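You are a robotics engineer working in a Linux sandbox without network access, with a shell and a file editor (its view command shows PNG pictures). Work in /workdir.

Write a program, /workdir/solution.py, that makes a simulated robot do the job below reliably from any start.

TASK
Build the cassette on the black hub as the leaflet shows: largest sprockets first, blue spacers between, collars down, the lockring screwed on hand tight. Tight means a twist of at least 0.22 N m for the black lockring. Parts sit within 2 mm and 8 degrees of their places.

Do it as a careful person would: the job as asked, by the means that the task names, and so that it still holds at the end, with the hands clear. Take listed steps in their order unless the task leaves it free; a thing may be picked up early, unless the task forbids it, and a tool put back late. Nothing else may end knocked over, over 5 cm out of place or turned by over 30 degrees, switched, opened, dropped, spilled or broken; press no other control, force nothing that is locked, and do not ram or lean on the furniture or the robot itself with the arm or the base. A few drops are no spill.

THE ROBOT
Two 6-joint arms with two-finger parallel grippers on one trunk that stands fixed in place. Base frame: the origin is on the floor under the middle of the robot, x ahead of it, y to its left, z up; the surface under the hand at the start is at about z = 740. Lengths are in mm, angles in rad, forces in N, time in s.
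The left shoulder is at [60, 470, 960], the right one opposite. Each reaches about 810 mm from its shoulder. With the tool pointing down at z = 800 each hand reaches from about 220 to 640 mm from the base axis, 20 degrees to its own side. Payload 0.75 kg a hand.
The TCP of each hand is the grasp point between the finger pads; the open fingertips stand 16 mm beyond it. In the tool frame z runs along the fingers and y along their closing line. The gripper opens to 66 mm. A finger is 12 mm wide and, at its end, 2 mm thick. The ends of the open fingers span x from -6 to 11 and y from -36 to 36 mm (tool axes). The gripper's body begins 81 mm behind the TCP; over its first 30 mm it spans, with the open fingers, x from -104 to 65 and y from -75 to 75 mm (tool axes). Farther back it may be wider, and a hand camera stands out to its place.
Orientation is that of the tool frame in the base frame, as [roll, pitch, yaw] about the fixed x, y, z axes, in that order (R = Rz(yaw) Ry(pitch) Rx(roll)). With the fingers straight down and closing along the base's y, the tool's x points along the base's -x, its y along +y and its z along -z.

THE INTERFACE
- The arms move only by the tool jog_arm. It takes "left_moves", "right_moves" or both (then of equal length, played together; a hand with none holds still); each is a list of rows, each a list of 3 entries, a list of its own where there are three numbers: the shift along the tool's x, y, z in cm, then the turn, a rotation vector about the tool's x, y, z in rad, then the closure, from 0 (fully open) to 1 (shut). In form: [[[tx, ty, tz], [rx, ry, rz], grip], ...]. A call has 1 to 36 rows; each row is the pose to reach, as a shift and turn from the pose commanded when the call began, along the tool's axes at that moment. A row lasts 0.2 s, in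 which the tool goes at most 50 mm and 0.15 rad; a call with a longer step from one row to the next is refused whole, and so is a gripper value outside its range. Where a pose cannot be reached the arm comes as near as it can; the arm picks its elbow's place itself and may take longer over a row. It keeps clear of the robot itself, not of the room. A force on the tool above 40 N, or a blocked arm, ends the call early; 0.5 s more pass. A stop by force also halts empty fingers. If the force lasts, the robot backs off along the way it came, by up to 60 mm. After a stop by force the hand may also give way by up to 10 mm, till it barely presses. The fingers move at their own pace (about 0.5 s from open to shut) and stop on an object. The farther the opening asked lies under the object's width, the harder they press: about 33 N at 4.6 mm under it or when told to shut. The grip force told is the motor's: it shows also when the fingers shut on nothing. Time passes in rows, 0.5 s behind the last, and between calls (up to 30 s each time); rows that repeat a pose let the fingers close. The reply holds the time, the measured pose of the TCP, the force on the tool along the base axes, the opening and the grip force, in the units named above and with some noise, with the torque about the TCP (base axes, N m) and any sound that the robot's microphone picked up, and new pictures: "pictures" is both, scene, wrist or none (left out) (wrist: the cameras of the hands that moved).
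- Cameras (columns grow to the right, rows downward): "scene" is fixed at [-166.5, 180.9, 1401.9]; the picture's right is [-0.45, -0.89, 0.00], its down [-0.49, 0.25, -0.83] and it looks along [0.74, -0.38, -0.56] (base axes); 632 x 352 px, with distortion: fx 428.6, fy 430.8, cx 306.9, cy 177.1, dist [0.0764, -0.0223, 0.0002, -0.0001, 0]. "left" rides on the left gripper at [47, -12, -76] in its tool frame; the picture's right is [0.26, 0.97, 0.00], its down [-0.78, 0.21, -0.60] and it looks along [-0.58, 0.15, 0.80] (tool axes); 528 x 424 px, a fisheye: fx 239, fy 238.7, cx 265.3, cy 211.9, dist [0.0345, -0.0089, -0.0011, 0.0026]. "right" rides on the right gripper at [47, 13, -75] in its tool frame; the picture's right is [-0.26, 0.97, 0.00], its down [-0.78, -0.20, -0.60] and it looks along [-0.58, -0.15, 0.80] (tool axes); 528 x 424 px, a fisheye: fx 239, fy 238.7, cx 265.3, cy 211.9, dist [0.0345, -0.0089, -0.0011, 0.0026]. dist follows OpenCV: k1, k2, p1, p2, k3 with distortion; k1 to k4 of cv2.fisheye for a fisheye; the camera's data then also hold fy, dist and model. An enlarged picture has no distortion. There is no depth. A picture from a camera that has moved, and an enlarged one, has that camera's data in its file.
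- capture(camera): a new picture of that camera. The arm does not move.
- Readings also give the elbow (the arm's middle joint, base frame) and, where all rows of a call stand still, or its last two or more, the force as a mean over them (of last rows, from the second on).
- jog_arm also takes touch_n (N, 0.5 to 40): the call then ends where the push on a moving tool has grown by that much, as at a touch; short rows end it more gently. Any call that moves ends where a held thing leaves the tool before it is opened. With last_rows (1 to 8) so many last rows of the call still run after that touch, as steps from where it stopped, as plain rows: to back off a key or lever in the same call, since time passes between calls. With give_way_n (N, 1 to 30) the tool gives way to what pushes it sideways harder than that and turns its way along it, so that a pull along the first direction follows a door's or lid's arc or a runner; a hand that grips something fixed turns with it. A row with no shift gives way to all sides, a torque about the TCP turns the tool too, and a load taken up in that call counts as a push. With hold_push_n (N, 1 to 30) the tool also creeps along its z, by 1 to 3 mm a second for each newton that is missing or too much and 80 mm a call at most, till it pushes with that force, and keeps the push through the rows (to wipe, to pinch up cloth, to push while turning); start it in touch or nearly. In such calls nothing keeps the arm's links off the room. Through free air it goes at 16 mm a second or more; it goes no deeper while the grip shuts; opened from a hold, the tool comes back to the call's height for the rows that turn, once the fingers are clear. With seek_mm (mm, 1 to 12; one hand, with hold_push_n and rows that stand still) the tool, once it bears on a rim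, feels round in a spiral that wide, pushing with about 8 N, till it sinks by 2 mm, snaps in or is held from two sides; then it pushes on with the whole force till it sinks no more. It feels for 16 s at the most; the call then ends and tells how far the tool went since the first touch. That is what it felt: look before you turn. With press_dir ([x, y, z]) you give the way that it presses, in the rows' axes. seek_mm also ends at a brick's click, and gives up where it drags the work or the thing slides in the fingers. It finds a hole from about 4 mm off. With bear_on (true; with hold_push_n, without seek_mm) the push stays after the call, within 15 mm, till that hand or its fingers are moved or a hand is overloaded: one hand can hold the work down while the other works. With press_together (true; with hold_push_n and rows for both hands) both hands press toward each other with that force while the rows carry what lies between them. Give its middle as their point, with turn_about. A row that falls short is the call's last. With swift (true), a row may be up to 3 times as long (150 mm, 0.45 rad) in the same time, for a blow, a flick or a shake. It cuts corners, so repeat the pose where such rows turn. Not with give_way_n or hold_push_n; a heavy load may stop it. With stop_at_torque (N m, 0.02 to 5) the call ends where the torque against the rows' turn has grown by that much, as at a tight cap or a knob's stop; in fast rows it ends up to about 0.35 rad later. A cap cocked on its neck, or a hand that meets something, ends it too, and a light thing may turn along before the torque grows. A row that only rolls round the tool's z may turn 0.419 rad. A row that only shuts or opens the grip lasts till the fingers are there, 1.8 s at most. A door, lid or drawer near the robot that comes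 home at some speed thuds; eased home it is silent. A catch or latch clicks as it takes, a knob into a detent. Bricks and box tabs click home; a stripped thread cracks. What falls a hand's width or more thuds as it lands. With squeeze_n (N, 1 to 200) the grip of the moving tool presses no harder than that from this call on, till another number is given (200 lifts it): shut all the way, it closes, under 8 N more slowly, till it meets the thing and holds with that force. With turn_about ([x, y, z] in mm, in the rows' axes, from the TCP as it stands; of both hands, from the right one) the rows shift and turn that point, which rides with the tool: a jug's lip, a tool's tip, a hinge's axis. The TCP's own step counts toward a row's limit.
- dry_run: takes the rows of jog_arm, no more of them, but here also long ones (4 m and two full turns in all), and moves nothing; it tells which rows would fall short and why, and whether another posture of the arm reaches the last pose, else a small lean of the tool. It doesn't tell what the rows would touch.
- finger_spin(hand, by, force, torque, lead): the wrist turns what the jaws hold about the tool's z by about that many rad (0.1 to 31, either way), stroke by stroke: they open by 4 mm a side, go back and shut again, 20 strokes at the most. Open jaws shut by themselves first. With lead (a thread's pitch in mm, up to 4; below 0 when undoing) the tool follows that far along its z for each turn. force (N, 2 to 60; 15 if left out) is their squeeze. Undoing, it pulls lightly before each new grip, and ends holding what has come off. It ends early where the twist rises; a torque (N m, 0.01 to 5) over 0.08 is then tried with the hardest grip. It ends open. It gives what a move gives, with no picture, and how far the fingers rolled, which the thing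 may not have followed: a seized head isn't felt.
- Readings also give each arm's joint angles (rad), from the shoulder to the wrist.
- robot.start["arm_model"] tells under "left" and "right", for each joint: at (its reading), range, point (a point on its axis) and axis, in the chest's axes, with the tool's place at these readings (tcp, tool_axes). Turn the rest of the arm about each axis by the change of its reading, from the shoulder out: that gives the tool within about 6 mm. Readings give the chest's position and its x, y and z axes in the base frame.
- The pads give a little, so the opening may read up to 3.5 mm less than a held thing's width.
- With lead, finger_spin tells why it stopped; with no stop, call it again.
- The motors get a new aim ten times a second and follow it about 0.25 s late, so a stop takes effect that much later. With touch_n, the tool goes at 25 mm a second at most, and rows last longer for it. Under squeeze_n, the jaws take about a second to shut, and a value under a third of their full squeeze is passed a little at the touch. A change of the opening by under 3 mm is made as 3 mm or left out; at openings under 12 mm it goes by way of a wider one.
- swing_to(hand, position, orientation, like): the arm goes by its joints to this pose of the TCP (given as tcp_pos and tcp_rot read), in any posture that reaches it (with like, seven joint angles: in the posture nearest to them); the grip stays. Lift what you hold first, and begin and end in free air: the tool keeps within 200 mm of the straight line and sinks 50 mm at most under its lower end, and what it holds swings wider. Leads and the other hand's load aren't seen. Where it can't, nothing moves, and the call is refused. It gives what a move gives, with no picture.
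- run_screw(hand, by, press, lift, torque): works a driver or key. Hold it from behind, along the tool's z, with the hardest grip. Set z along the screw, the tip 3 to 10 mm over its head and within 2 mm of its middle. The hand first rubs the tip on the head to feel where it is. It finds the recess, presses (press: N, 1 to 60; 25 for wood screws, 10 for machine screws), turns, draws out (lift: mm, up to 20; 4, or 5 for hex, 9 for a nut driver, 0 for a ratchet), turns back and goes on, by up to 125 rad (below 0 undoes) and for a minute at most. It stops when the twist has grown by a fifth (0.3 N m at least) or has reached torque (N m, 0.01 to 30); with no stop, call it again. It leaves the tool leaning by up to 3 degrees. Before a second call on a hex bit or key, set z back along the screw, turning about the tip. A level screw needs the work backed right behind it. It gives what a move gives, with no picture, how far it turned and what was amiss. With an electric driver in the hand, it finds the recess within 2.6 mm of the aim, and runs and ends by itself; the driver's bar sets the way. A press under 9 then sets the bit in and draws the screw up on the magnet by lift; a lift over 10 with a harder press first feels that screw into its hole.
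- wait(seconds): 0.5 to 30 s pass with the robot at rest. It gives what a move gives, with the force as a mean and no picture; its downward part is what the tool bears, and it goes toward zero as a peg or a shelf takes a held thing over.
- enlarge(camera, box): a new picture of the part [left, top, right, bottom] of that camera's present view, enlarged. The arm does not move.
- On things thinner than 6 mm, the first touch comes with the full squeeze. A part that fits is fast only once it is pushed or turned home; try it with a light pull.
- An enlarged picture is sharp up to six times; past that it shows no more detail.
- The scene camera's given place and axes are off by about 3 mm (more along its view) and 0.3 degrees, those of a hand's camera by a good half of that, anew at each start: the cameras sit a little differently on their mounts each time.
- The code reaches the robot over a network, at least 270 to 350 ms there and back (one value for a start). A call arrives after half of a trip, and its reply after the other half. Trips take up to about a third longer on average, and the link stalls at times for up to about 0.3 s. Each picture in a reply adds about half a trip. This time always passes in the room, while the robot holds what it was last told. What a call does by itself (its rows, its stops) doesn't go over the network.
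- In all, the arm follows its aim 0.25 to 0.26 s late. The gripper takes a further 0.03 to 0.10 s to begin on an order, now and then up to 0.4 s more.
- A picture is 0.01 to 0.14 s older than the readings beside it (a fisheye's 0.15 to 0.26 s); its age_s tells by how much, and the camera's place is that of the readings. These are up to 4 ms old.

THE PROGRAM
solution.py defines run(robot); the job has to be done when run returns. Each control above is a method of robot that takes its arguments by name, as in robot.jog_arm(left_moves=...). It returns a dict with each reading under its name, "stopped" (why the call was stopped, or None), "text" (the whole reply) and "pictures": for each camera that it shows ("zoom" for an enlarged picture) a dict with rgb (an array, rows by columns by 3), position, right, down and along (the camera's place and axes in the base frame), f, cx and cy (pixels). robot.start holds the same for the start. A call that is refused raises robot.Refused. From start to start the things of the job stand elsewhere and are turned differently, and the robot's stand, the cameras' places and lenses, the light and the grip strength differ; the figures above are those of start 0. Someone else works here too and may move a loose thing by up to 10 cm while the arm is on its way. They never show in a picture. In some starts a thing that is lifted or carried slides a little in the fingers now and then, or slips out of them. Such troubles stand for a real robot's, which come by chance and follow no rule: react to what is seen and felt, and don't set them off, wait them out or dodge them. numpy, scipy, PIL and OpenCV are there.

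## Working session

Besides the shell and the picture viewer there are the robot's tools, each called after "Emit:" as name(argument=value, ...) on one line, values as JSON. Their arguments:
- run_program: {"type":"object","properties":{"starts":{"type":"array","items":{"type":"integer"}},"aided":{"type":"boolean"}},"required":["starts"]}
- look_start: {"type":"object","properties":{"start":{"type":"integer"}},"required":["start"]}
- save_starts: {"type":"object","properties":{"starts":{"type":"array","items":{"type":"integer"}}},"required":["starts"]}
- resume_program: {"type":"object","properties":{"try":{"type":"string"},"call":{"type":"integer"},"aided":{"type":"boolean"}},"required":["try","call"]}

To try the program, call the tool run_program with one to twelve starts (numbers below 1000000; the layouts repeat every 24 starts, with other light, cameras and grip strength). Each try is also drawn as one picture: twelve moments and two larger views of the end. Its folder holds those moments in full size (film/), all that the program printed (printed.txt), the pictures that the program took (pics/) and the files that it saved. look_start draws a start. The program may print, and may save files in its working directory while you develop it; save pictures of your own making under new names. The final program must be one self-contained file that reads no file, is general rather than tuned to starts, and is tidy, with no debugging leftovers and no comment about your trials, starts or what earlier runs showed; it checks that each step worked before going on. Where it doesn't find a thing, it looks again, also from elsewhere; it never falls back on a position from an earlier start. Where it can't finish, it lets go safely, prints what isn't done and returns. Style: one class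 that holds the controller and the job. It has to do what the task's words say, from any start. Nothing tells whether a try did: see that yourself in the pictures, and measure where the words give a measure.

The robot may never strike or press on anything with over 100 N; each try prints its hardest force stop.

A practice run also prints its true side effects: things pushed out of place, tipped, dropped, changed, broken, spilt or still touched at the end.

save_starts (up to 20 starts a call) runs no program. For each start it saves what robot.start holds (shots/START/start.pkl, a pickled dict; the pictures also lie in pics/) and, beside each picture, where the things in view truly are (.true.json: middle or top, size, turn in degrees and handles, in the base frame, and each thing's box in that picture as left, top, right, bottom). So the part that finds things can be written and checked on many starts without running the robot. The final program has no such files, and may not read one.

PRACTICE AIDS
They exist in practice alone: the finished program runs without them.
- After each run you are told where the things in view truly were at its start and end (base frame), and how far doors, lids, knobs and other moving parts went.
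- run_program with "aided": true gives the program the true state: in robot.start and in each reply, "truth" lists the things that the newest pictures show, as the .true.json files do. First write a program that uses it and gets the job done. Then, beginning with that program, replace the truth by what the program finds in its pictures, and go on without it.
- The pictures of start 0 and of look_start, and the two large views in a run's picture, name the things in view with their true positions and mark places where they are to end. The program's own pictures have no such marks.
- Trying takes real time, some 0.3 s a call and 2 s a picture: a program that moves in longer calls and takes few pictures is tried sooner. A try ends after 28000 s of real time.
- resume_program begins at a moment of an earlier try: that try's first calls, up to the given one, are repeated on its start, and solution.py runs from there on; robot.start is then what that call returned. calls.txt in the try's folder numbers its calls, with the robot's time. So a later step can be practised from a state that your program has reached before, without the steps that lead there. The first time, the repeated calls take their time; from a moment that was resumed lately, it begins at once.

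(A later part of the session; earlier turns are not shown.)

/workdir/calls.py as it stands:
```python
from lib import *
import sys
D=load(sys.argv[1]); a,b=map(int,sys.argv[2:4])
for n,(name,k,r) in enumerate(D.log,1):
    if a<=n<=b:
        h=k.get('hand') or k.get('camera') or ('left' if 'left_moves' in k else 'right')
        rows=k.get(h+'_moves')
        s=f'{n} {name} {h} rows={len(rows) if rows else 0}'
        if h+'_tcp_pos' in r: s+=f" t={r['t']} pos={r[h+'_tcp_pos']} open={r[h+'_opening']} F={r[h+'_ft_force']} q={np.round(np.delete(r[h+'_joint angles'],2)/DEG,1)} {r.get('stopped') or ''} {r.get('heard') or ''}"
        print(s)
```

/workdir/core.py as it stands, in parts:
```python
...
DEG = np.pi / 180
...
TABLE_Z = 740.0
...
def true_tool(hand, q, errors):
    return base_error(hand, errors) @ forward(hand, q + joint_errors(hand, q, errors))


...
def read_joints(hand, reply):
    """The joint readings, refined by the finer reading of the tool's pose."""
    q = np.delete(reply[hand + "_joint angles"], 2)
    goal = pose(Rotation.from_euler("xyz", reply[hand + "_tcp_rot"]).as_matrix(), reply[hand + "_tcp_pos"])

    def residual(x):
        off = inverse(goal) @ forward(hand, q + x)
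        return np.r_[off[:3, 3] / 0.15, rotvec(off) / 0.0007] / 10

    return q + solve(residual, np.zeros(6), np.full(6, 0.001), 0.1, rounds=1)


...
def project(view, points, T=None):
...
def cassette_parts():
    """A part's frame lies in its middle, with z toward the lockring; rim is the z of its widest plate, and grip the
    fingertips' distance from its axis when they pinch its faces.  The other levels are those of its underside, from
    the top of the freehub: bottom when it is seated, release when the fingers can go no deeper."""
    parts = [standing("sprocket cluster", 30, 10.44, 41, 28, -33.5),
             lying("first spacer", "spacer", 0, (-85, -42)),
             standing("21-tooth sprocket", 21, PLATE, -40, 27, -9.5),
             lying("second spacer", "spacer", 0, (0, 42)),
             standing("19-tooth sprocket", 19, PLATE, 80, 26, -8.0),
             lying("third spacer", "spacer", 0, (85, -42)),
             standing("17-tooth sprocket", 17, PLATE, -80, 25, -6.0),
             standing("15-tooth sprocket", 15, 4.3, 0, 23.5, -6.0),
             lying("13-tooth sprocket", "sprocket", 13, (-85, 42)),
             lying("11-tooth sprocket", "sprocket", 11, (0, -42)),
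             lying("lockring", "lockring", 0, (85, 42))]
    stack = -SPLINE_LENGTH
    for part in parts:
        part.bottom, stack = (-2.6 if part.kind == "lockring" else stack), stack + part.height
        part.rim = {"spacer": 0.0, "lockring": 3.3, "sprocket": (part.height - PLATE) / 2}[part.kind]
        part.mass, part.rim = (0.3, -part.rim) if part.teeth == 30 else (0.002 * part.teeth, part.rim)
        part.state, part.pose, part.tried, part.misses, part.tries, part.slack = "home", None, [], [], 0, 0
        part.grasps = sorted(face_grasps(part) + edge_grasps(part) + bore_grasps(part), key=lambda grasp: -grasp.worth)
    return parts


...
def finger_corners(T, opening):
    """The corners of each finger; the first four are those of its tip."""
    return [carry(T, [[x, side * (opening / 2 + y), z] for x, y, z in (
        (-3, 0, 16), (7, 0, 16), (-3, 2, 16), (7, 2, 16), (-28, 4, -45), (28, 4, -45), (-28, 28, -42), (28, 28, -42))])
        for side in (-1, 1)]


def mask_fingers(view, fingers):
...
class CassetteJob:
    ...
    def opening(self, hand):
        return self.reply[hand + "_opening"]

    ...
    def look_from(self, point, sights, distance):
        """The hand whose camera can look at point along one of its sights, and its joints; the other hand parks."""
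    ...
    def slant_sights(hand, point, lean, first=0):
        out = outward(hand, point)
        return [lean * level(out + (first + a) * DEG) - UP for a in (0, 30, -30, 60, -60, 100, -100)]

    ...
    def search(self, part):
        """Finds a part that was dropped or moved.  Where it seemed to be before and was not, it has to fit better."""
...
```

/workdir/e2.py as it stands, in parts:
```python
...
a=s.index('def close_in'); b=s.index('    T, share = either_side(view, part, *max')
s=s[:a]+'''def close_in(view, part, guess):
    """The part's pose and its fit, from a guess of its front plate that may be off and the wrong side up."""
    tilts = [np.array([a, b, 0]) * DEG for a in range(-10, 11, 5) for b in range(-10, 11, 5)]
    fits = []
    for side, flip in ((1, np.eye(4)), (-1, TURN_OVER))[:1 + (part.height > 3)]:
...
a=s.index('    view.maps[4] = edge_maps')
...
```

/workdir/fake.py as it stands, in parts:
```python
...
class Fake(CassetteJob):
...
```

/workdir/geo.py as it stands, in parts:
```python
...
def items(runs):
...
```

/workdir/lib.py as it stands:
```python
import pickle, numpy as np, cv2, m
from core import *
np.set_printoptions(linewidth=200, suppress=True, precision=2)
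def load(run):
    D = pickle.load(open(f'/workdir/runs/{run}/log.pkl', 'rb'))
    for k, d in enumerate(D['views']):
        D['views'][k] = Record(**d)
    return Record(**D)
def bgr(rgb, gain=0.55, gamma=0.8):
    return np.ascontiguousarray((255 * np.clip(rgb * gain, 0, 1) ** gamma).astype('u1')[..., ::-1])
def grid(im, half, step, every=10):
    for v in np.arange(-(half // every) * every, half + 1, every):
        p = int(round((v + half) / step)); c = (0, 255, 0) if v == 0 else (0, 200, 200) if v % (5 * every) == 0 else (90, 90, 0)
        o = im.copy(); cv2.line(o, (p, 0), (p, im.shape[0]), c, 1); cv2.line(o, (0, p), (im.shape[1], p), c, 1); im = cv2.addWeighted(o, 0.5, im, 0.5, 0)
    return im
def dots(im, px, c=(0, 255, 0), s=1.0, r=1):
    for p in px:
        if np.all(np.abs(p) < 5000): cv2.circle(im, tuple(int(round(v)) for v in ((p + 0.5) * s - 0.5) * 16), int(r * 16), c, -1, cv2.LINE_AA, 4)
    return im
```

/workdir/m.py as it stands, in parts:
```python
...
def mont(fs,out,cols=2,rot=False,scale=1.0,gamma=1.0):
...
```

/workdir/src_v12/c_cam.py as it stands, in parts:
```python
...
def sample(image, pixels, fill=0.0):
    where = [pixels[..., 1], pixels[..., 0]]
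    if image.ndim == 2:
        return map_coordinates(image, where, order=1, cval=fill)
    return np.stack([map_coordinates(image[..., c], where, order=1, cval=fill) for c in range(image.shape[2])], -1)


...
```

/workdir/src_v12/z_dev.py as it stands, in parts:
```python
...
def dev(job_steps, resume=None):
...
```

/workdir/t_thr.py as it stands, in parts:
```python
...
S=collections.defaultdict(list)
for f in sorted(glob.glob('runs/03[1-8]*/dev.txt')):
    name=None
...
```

View /workdir/v/a.png

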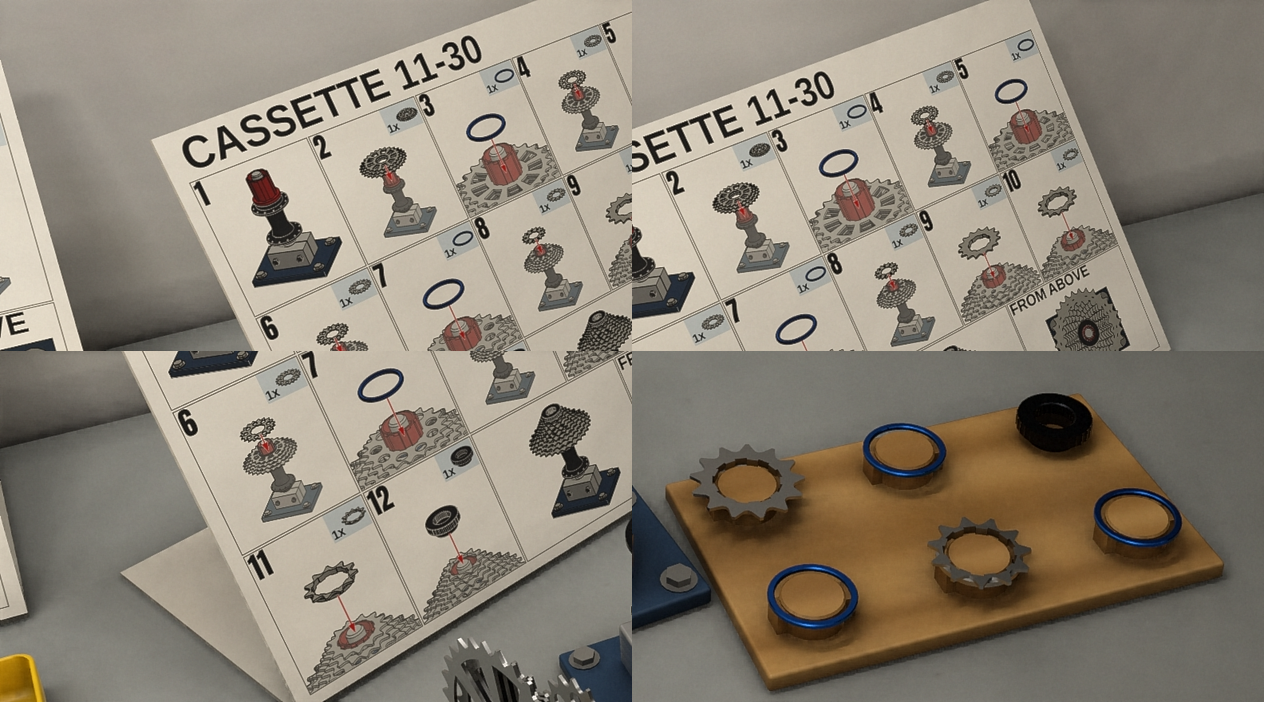

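View /workdir/v/m.png

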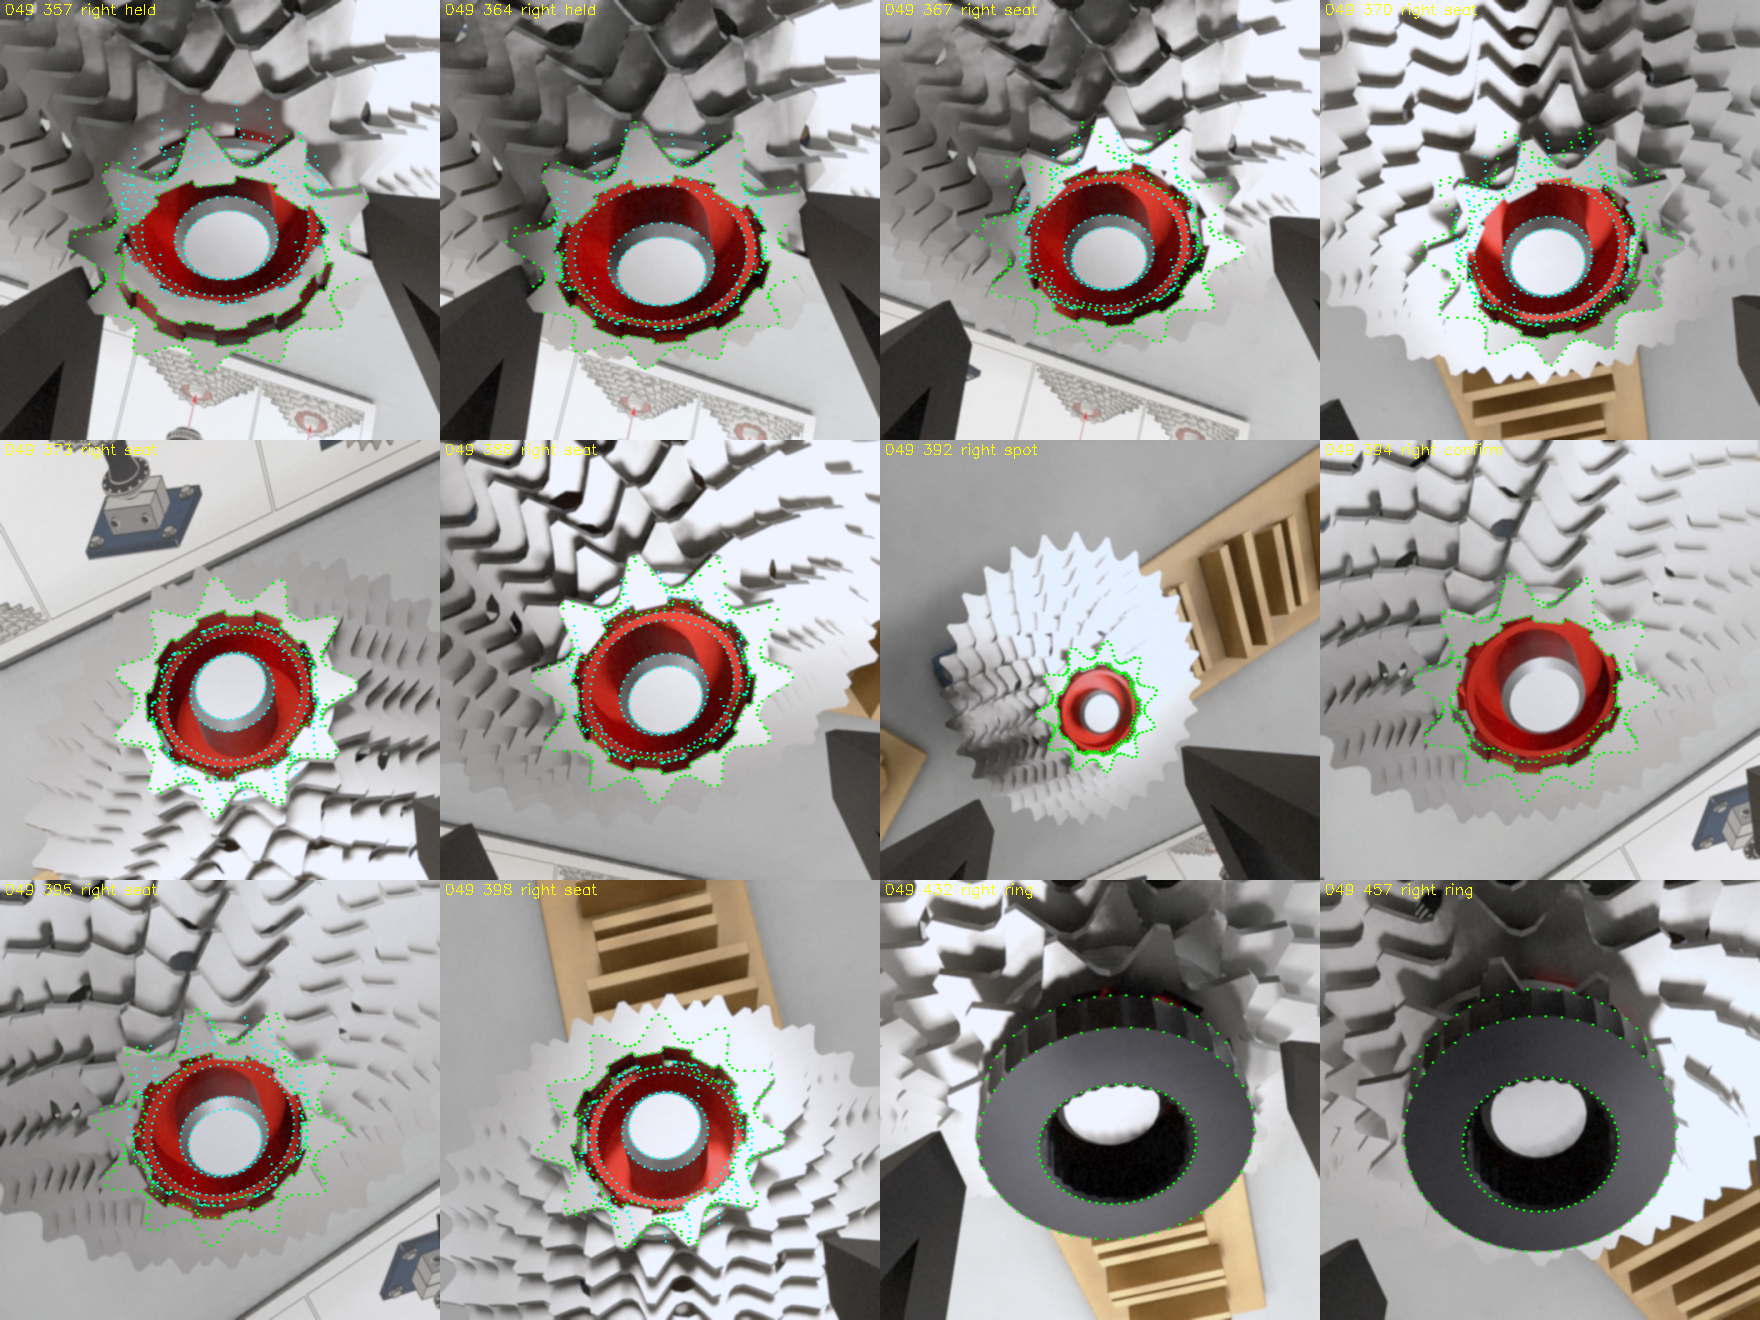

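```bash
cd /workdir && python3 calls.py 049_start147 360 367 | cut -c1-200; python3 calls.py 049_start146 345 362 | cut -c1-200 | tail -12; python3 - <<'EOF'
from lib import *
import glob,json
D=load('049_start140')
P=np.array([515,-287,761.])+np.r_[D.hub[:2,3]-(510,-105),0]
good=[]
for v in D.views:
    if getattr(v,'tag','')=='spot':
        px=project(v,P[None])[0]; h,w=v.rgb.shape[:2]
        if 0.15<px[0]/(3*w)<0.85 and 0.15<px[1]/(3*h)<0.85: good.append(v)
print([v.call for v in good]); 
ims=[cv2.resize(bgr(v.rgb.astype(np.float32)/v.balance,0.6,0.65),None,fx=440/max(v.rgb.shape),fy=440/max(v.rgb.shape),interpolation=cv2.INTER_CUBIC) for v in good[:8]]
m.mont(ims,'v/a.png',4)
EOF
ls runs/049_start140/pics | wc -l; ls runs/049_start140/pics | tail -5
```

```text
360 jog_arm right rows=1 t=788.0 pos=[509.5, -95.9, 920.7] open=46.2 F=[-2.2, -0.2, 1.8] q=[40.7 38.4 60.4 -3.  65.2 -2.5]  
361 jog_arm right rows=1 t=789.1 pos=[509.2, -97.2, 920.1] open=46.2 F=[-2.7, -2.3, -0.2] q=[40.7 38.4 60.4 -3.1 65.5 -2.5]  
362 jog_arm right rows=1 t=790.1 pos=[509.4, -98.0, 919.8] open=46.2 F=[-6.7, -5.3, -0.8] q=[40.7 38.4 60.4 -3.4 65.6 -2.5]  
363 jog_arm right rows=12 t=793.4 pos=[509.6, -97.5, 912.8] open=46.2 F=[-11.5, -10.3, 5.6] q=[40.7 39.2 60.3 -3.4 65.4 -2.5]  
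364 enlarge right rows=0
365 jog_arm right rows=3 t=795.5 pos=[510.2, -97.4, 910.1] open=58.1 F=[-2.4, -0.8, -1.4] q=[40.7 39.6 60.  -3.4 65.5 -2.4]  
366 jog_arm right rows=8 t=798.2 pos=[510.1, -97.9, 924.4] open=58.1 F=[-5.9, -5.5, -3.1] q=[40.7 39.1 58.2 -3.4 68.  -2.4]  
367 enlarge right rows=0
351 jog_arm right rows=11 t=768.6 pos=[426.6, -185.4, 951.5] open=66.1 F=[9.3, 6.7, 2.2] q=[40.7 22.1 80.4 -6.9 76.8 24.3]  
352 jog_arm right rows=16 t=772.7 pos=[498.5, -363.7, 809.7] open=66.1 F=[-1.0, -1.0, -0.5] q=[ 19.5  29.2 100.1 -18.5  46.9  69.7]  
353 enlarge right rows=0
354 jog_arm right rows=4 t=775.3 pos=[498.5, -364.6, 809.7] open=66.1 F=[-1.1, -0.7, -0.8] q=[ 19.5  29.2 100.1 -18.6  46.9  69.7]  
355 jog_arm right rows=11 t=778.4 pos=[503.4, -368.2, 782.1] open=66.1 F=[-0.5, -0.6, -1.2] q=[ 18.8  33.1  99.6 -19.7  43.7  70.7]  
356 jog_arm right rows=1 t=779.6 pos=[504.4, -368.8, 779.8] open=66.1 F=[-8.1, -2.4, 2.6] q=[ 18.6  33.4  99.5 -19.5  43.3  70.4]  
357 jog_arm right rows=1 t=780.7 pos=[503.9, -370.2, 779.6] open=66.1 F=[-7.0, -3.3, 1.2] q=[ 18.6  33.5  99.5 -19.8  43.5  70.6]  
358 jog_arm right rows=1 t=781.8 pos=[504.1, -369.2, 779.7] open=66.1 F=[-1.8, -0.4, 1.9] q=[ 18.6  33.5  99.4 -19.7  43.4  70.4]  
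359 jog_arm right rows=3 t=783.8 pos=[504.4, -369.3, 779.8] open=45.8 F=[-3.5, -0.8, 0.0] q=[ 18.6  33.5  99.4 -19.7  43.5  70.6]  
360 jog_arm right rows=8 t=786.3 pos=[501.3, -368.8, 805.2] open=45.8 F=[-2.3, -1.1, -2.5] q=[ 18.7  30.2  99.2 -18.   47.3  68.8]  
361 jog_arm right rows=19 t=791.2 pos=[474.3, -141.5, 961.1] open=45.8 F=[-2.1, -0.9, -2.4] q=[38.9 30.7 64.9 -1.5 77.   1.5]  
362 jog_arm right rows=9 t=793.8 pos=[513.5, -109.7, 938.8] open=45.8 F=[11.3, 8.6, 1.9] q=[39.  41.1 51.2 -1.5 77.   1.6]  
[221, 224, 229, 235, 236, 241, 244, 249, 255, 256, 271, 274, 281, 282, 285, 303, 363, 365]
952
771_zoom.png
772_zoom.json
772_zoom.png
773_zoom.json
773_zoom.png
```

View /workdir/v/a.png

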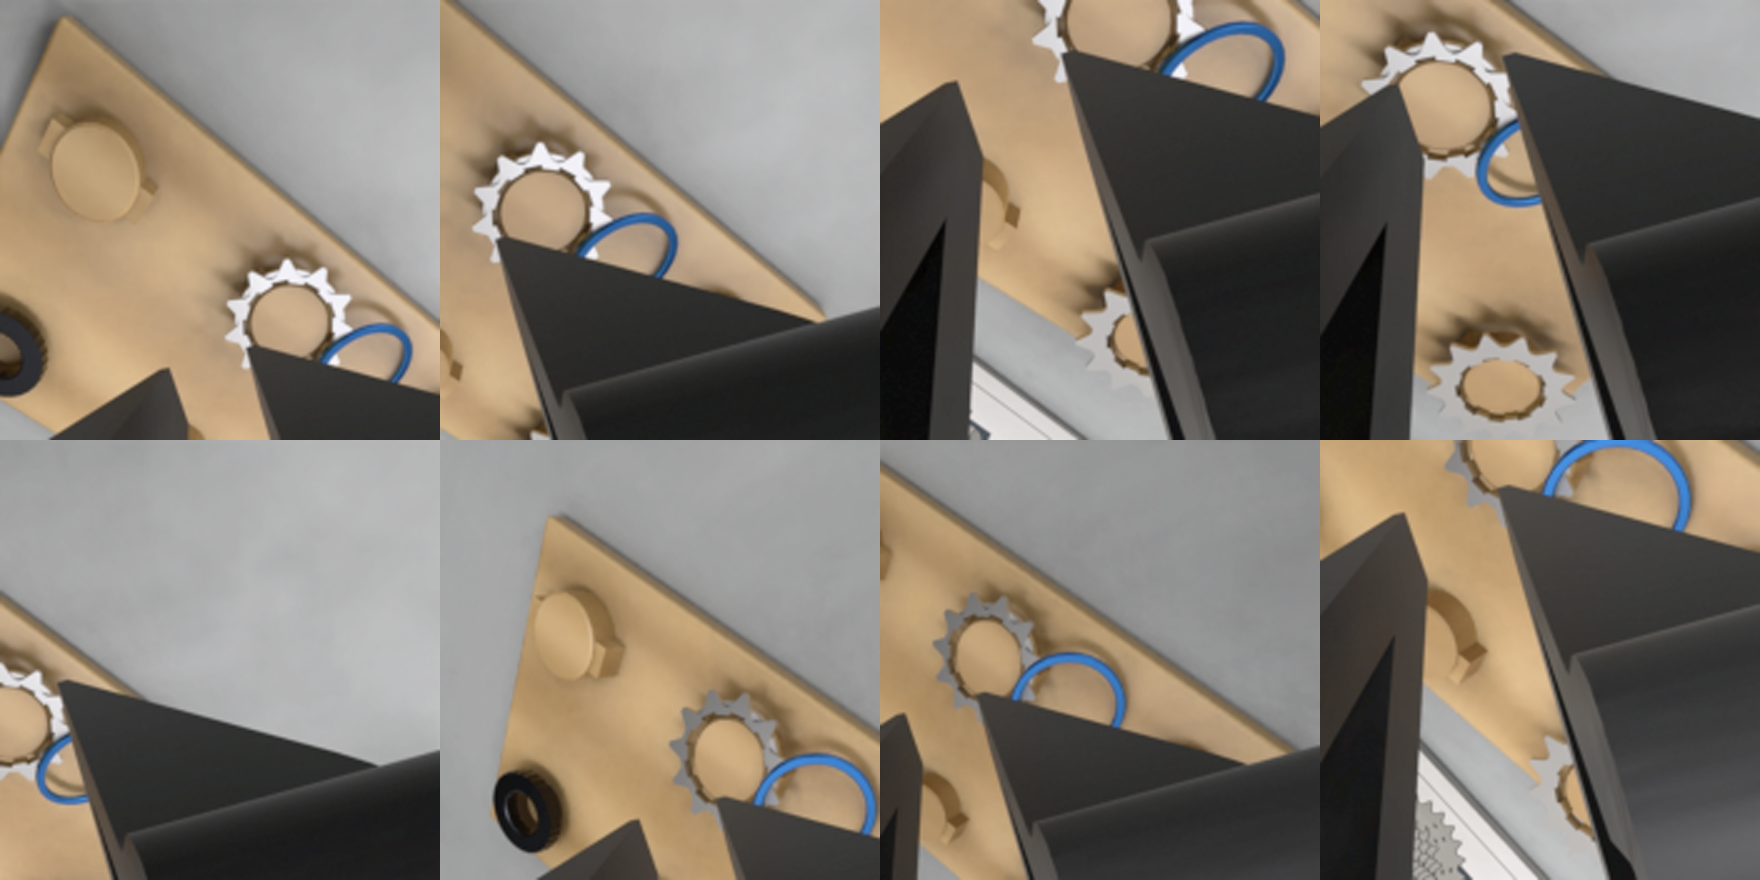

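```bash
cd /workdir && cat src/c_cam.py | sed -n 1,60p; cat > t_cover.py <<'EOF'
from fake import *
import lib
D=lib.load('049_start140')
lens={v.hand:v for v in D.views[:11]}
def cover(j,hand,q,points,opening):
    v=Record(**vars(lens[hand])); T=true_tool(hand,q,j.errors[hand]); v.T=T@j.arms[hand].mount
    v.rgb=np.zeros(v.rgb.shape,np.float32); mask_fingers(v,finger_corners(T,opening))
    out=[]
    for p in points:
        g=np.array([(x,y,12) for x in np.linspace(-55,55,9) for y in np.linspace(-55,55,9)])+p
        px=project(v,g); ok=(sample(v.free,px)>0.9)&(px[:,0]>0)&(px[:,1]>0)&(px[:,0]<528)&(px[:,1]<424)
        out.append(ok.mean())
    return np.array(out)
for dist,above,opening in ((270,22,0),(270,22,66),(330,29,0),(330,29,66),(360,29,66),(300,29,66)):
    j=Fake(20); res=[]; none=0
    def cj(hand,point,sight,distance,ab,step,f=j.camera_joints): return f(hand,point,sight,distance,above*DEG,step)
    j.camera_joints=cj
    cells=[np.array([x,y,TABLE_Z+5.0]) for x,y in product((-70,0,70),repeat=2)]
    for st in list(product((300,470,640),range(-540,301,200),[0])):
        pts=[st+c for c in cells]; mid=np.mean(pts,0)
        for lean,first in ((0.3,0),(0.7,70)):
            hand,q=j.look_from(mid,lambda hand:j.slant_sights(hand,mid,lean,first)+j.slant_sights(hand,mid,lean+0.4),dist)
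            if hand is None: none+=1; continue
            res.append(cover(j,hand,q,pts,opening))
    res=np.array(res); print(dist,above,opening,'none',none,'mean',res.mean().round(2),'cells<0.8',(res<0.8).mean().round(2),'<0.5',(res<0.5).mean().round(2))
EOF
python3 t_cover.py
```

```text
# ---------------------------------------------------------------- pictures

def picture_pose(picture):
    axes = np.array([picture["right"], picture["down"], picture["along"]], float).T
    return pose(Rotation.from_matrix(axes).as_matrix(), picture["position"])


def make_view(picture, hand, q, balance=None):
    """A hand camera's picture with its lens data, and its colours in units of the bench's grey."""
    rgb = cv2.GaussianBlur(np.asarray(picture["rgb"], np.float32), (0, 0), 0.7 if "dist" in picture else 1.0)
    if balance is None:
        top = rgb.max(2)
        plain = (rgb.sum(2) > 150) & (top - rgb.min(2) < 0.3 * top) & (top < 245)
        balance = np.median(rgb[plain], 0) if plain.sum() > 500 else np.full(3, 128, np.float32)
    T = picture_pose(picture)
    return Record(hand=hand, q=q, mount=inverse(forward(hand, q)) @ T, T=T, rgb=rgb / balance, balance=balance,
                  focal=np.array([picture["f"], picture.get("fy", picture["f"])]),
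                  centre=np.array([picture["cx"], picture["cy"]]), fisheye=picture.get("dist"))


def fisheye_radius(angle, k):
    a2 = angle ** 2
    return angle * (1 + a2 * (k[0] + a2 * (k[1] + a2 * (k[2] + a2 * k[3]))))


def project(view, points, T=None):
    T = view.T if T is None else T
    c = (np.asarray(points, float) - T[:3, 3]) @ T[:3, :3]
    if view.fisheye is None:
        scale = 1 / np.maximum(c[..., 2], 1e-3)
    else:
        r = np.maximum(np.hypot(c[..., 0], c[..., 1]), 1e-9)
        scale = fisheye_radius(np.minimum(np.arctan2(r, c[..., 2]), 1.5), view.fisheye) / r
    return c[..., :2] * scale[..., None] * view.focal + view.centre


def sample(image, pixels, fill=0.0):
    where = [pixels[..., 1], pixels[..., 0]]
    if image.ndim == 2:
        return map_coordinates(image, where, order=1, cval=fill)
    return np.stack([map_coordinates(image[..., c], where, order=1, cval=fill) for c in range(image.shape[2])], -1)


def plane_image(view, T, half, step):
    """The picture as it would be painted on the x-y plane of T, for +-half mm about its origin."""
    ticks = np.arange(-round(half / step), round(half / step) + 1) * step
    x, y = np.meshgrid(ticks, ticks)
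    pixels = project(view, carry(T, np.stack([x, y, np.zeros_like(x)], -1))).astype(np.float32)
    return cv2.remap(view.rgb, pixels[..., 0], pixels[..., 1], cv2.INTER_LINEAR)


def tint(rgb, colour):
    """About 1 where the colour is seen and about 0 on anything grey, whatever the brightness."""
    r, g, b = np.moveaxis(rgb, -1, 0)
    total = r + g + b + 0.12
    if colour == "wood":
        return np.minimum(r - b, 4 * (g - b)) / total / 0.25
    if colour == "blue":
270 22 0 none 0 mean 0.73 cells<0.8 0.41 <0.5 0.27
270 22 66 none 0 mean 0.92 cells<0.8 0.15 <0.5 0.0
330 29 0 none 0 mean 0.9 cells<0.8 0.22 <0.5 0.0
330 29 66 none 0 mean 0.95 cells<0.8 0.07 <0.5 0.0
360 29 66 none 0 mean 0.98 cells<0.8 0.03 <0.5 0.0
300 29 66 none 0 mean 0.93 cells<0.8 0.13 <0.5 0.0
```

```bash
cd /workdir && cat > t_rel.py <<'EOF'
from lib import *
import glob,sys,collections,re
S=collections.defaultdict(list)
for d in sorted(glob.glob('runs/'+sys.argv[1]+'*')):
    log=pickle.load(open(d+'/log.pkl','rb'))['log']
    marks=[(l.split()[2],int(re.search(r'call (\d+)',l)[1])) for l in open(d+'/dev.txt') if l.startswith('## brought')]
    for name,n in marks:
        hand='left' if name in('sprocket','21-tooth','19-tooth','17-tooth','15-tooth') else 'right'
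        prev=None
        for k in range(n,min(n+60,len(log))):
            r=log[k][2]
            if hand+'_tcp_pos' not in r: continue
            if prev and r[hand+'_opening']>prev[hand+'_opening']+4:
                dd=np.subtract(r[hand+'_tcp_pos'],prev[hand+'_tcp_pos']); S[name].append((np.hypot(*dd[:2]),dd[2])); break
            prev=r
for k,v in S.items(): v=np.array(v); print(k.ljust(10),len(v),'xy',np.percentile(v[:,0],[50,90,100]).round(1),'z',np.percentile(v[:,1],[0,10,50,90]).round(1))
EOF
python3 t_rel.py 04[89]; python3 - <<'EOF'
import glob,re,collections,numpy as np
S=collections.defaultdict(list)
for f in sorted(glob.glob('runs/04[6789]_*/dev.txt')):
    seats=[]
    for l in open(f):
        if l.startswith('  seat'):
            v=[float(x) for x in re.findall(r'-?\d+\.?\d*',l)]; seats.append((v[6],v[2]+17*np.hypot(v[3],v[4])*np.pi/180,np.hypot(v[0],v[1])))
        if l.startswith('## done') and seats:
            S[l.split()[2]].append(seats[-1]+(len(seats),)); seats=[]
for k,v in S.items(): v=np.array(v); print(k.ljust(10),len(v),'share',np.sort(v[:,0])[:5],np.median(v[:,0]),'h',np.percentile(v[:,1],[0,50,90,100]).round(1),'xy',np.percentile(v[:,2],[50,90,100]).round(1),'multi',(v[:,3]>1).sum())
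EOF
```

```text
sprocket   24 xy [0.2 0.4 0.5] z [-1.  -0.5  0.1  0.6]
first      24 xy [1.1 1.5 2.8] z [-1.2 -0.1  0.3  1.6]
21-tooth   24 xy [0.3 0.6 1.1] z [-3.1 -1.4 -0.6  0.6]
second     24 xy [0.3 1.  1.4] z [-1.2 -0.4  0.2  1. ]
19-tooth   24 xy [0.2 0.3 0.4] z [-1.6 -1.6 -0.8 -0.1]
third      23 xy [0.4 0.9 1.4] z [-1.4 -0.3  0.1  0.6]
17-tooth   23 xy [0.1 0.4 0.8] z [-1.4 -1.  -0.5 -0. ]
15-tooth   23 xy [0.2 0.4 0.6] z [-0.8 -0.4  0.3  1.3]
13-tooth   23 xy [0.6 1.3 1.8] z [-1.6 -1.3 -0.2  0.9]
11-tooth   23 xy [0.5 1.  1.3] z [-3.5 -2.7 -1.1  0.4]
lockring   23 xy [0.5 1.1 1.4] z [-5.2 -4.8 -2.9 -0.8]
sprocket   48 share [0.48 0.49 0.5  0.5  0.51] 0.54 h [0.  0.2 0.4 0.5] xy [0.4 0.5 0.5] multi 0
first      48 share [0.32 0.32 0.33 0.33 0.33] 0.35 h [1.4 2.6 3.  3.2] xy [0.8 1.  1.1] multi 0
21-tooth   48 share [0.4  0.4  0.41 0.41 0.42] 0.44 h [0.1 0.2 0.3 0.4] xy [0.4 0.5 0.5] multi 4
second     48 share [0.29 0.3  0.31 0.32 0.33] 0.36 h [0.8 2.3 2.6 2.8] xy [0.8 1.  1.1] multi 0
19-tooth   48 share [0.38 0.38 0.38 0.38 0.39] 0.42 h [-0.   0.1  0.1  0.2] xy [0.4 0.4 0.5] multi 0
third      47 share [0.31 0.31 0.31 0.32 0.32] 0.36 h [0.9 1.8 2.3 2.5] xy [0.6 0.8 0.9] multi 0
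17-tooth   47 share [0.42 0.43 0.43 0.44 0.45] 0.48 h [-0.2 -0.1  0.   0.1] xy [0.4 0.4 0.4] multi 0
15-tooth   47 share [0.38 0.39 0.4  0.4  0.41] 0.43 h [-0.3 -0.1  0.   0.3] xy [0.4 0.4 0.5] multi 7
13-tooth   47 share [0.46 0.46 0.48 0.48 0.48] 0.52 h [-0.1  0.   0.1  0.2] xy [0.3 0.3 0.6] multi 0
11-tooth   46 share [0.3  0.54 0.56 0.56 0.56] 0.61 h [-0.3 -0.1  0.1  1.1] xy [0.3 0.6 1.1] multi 1
```

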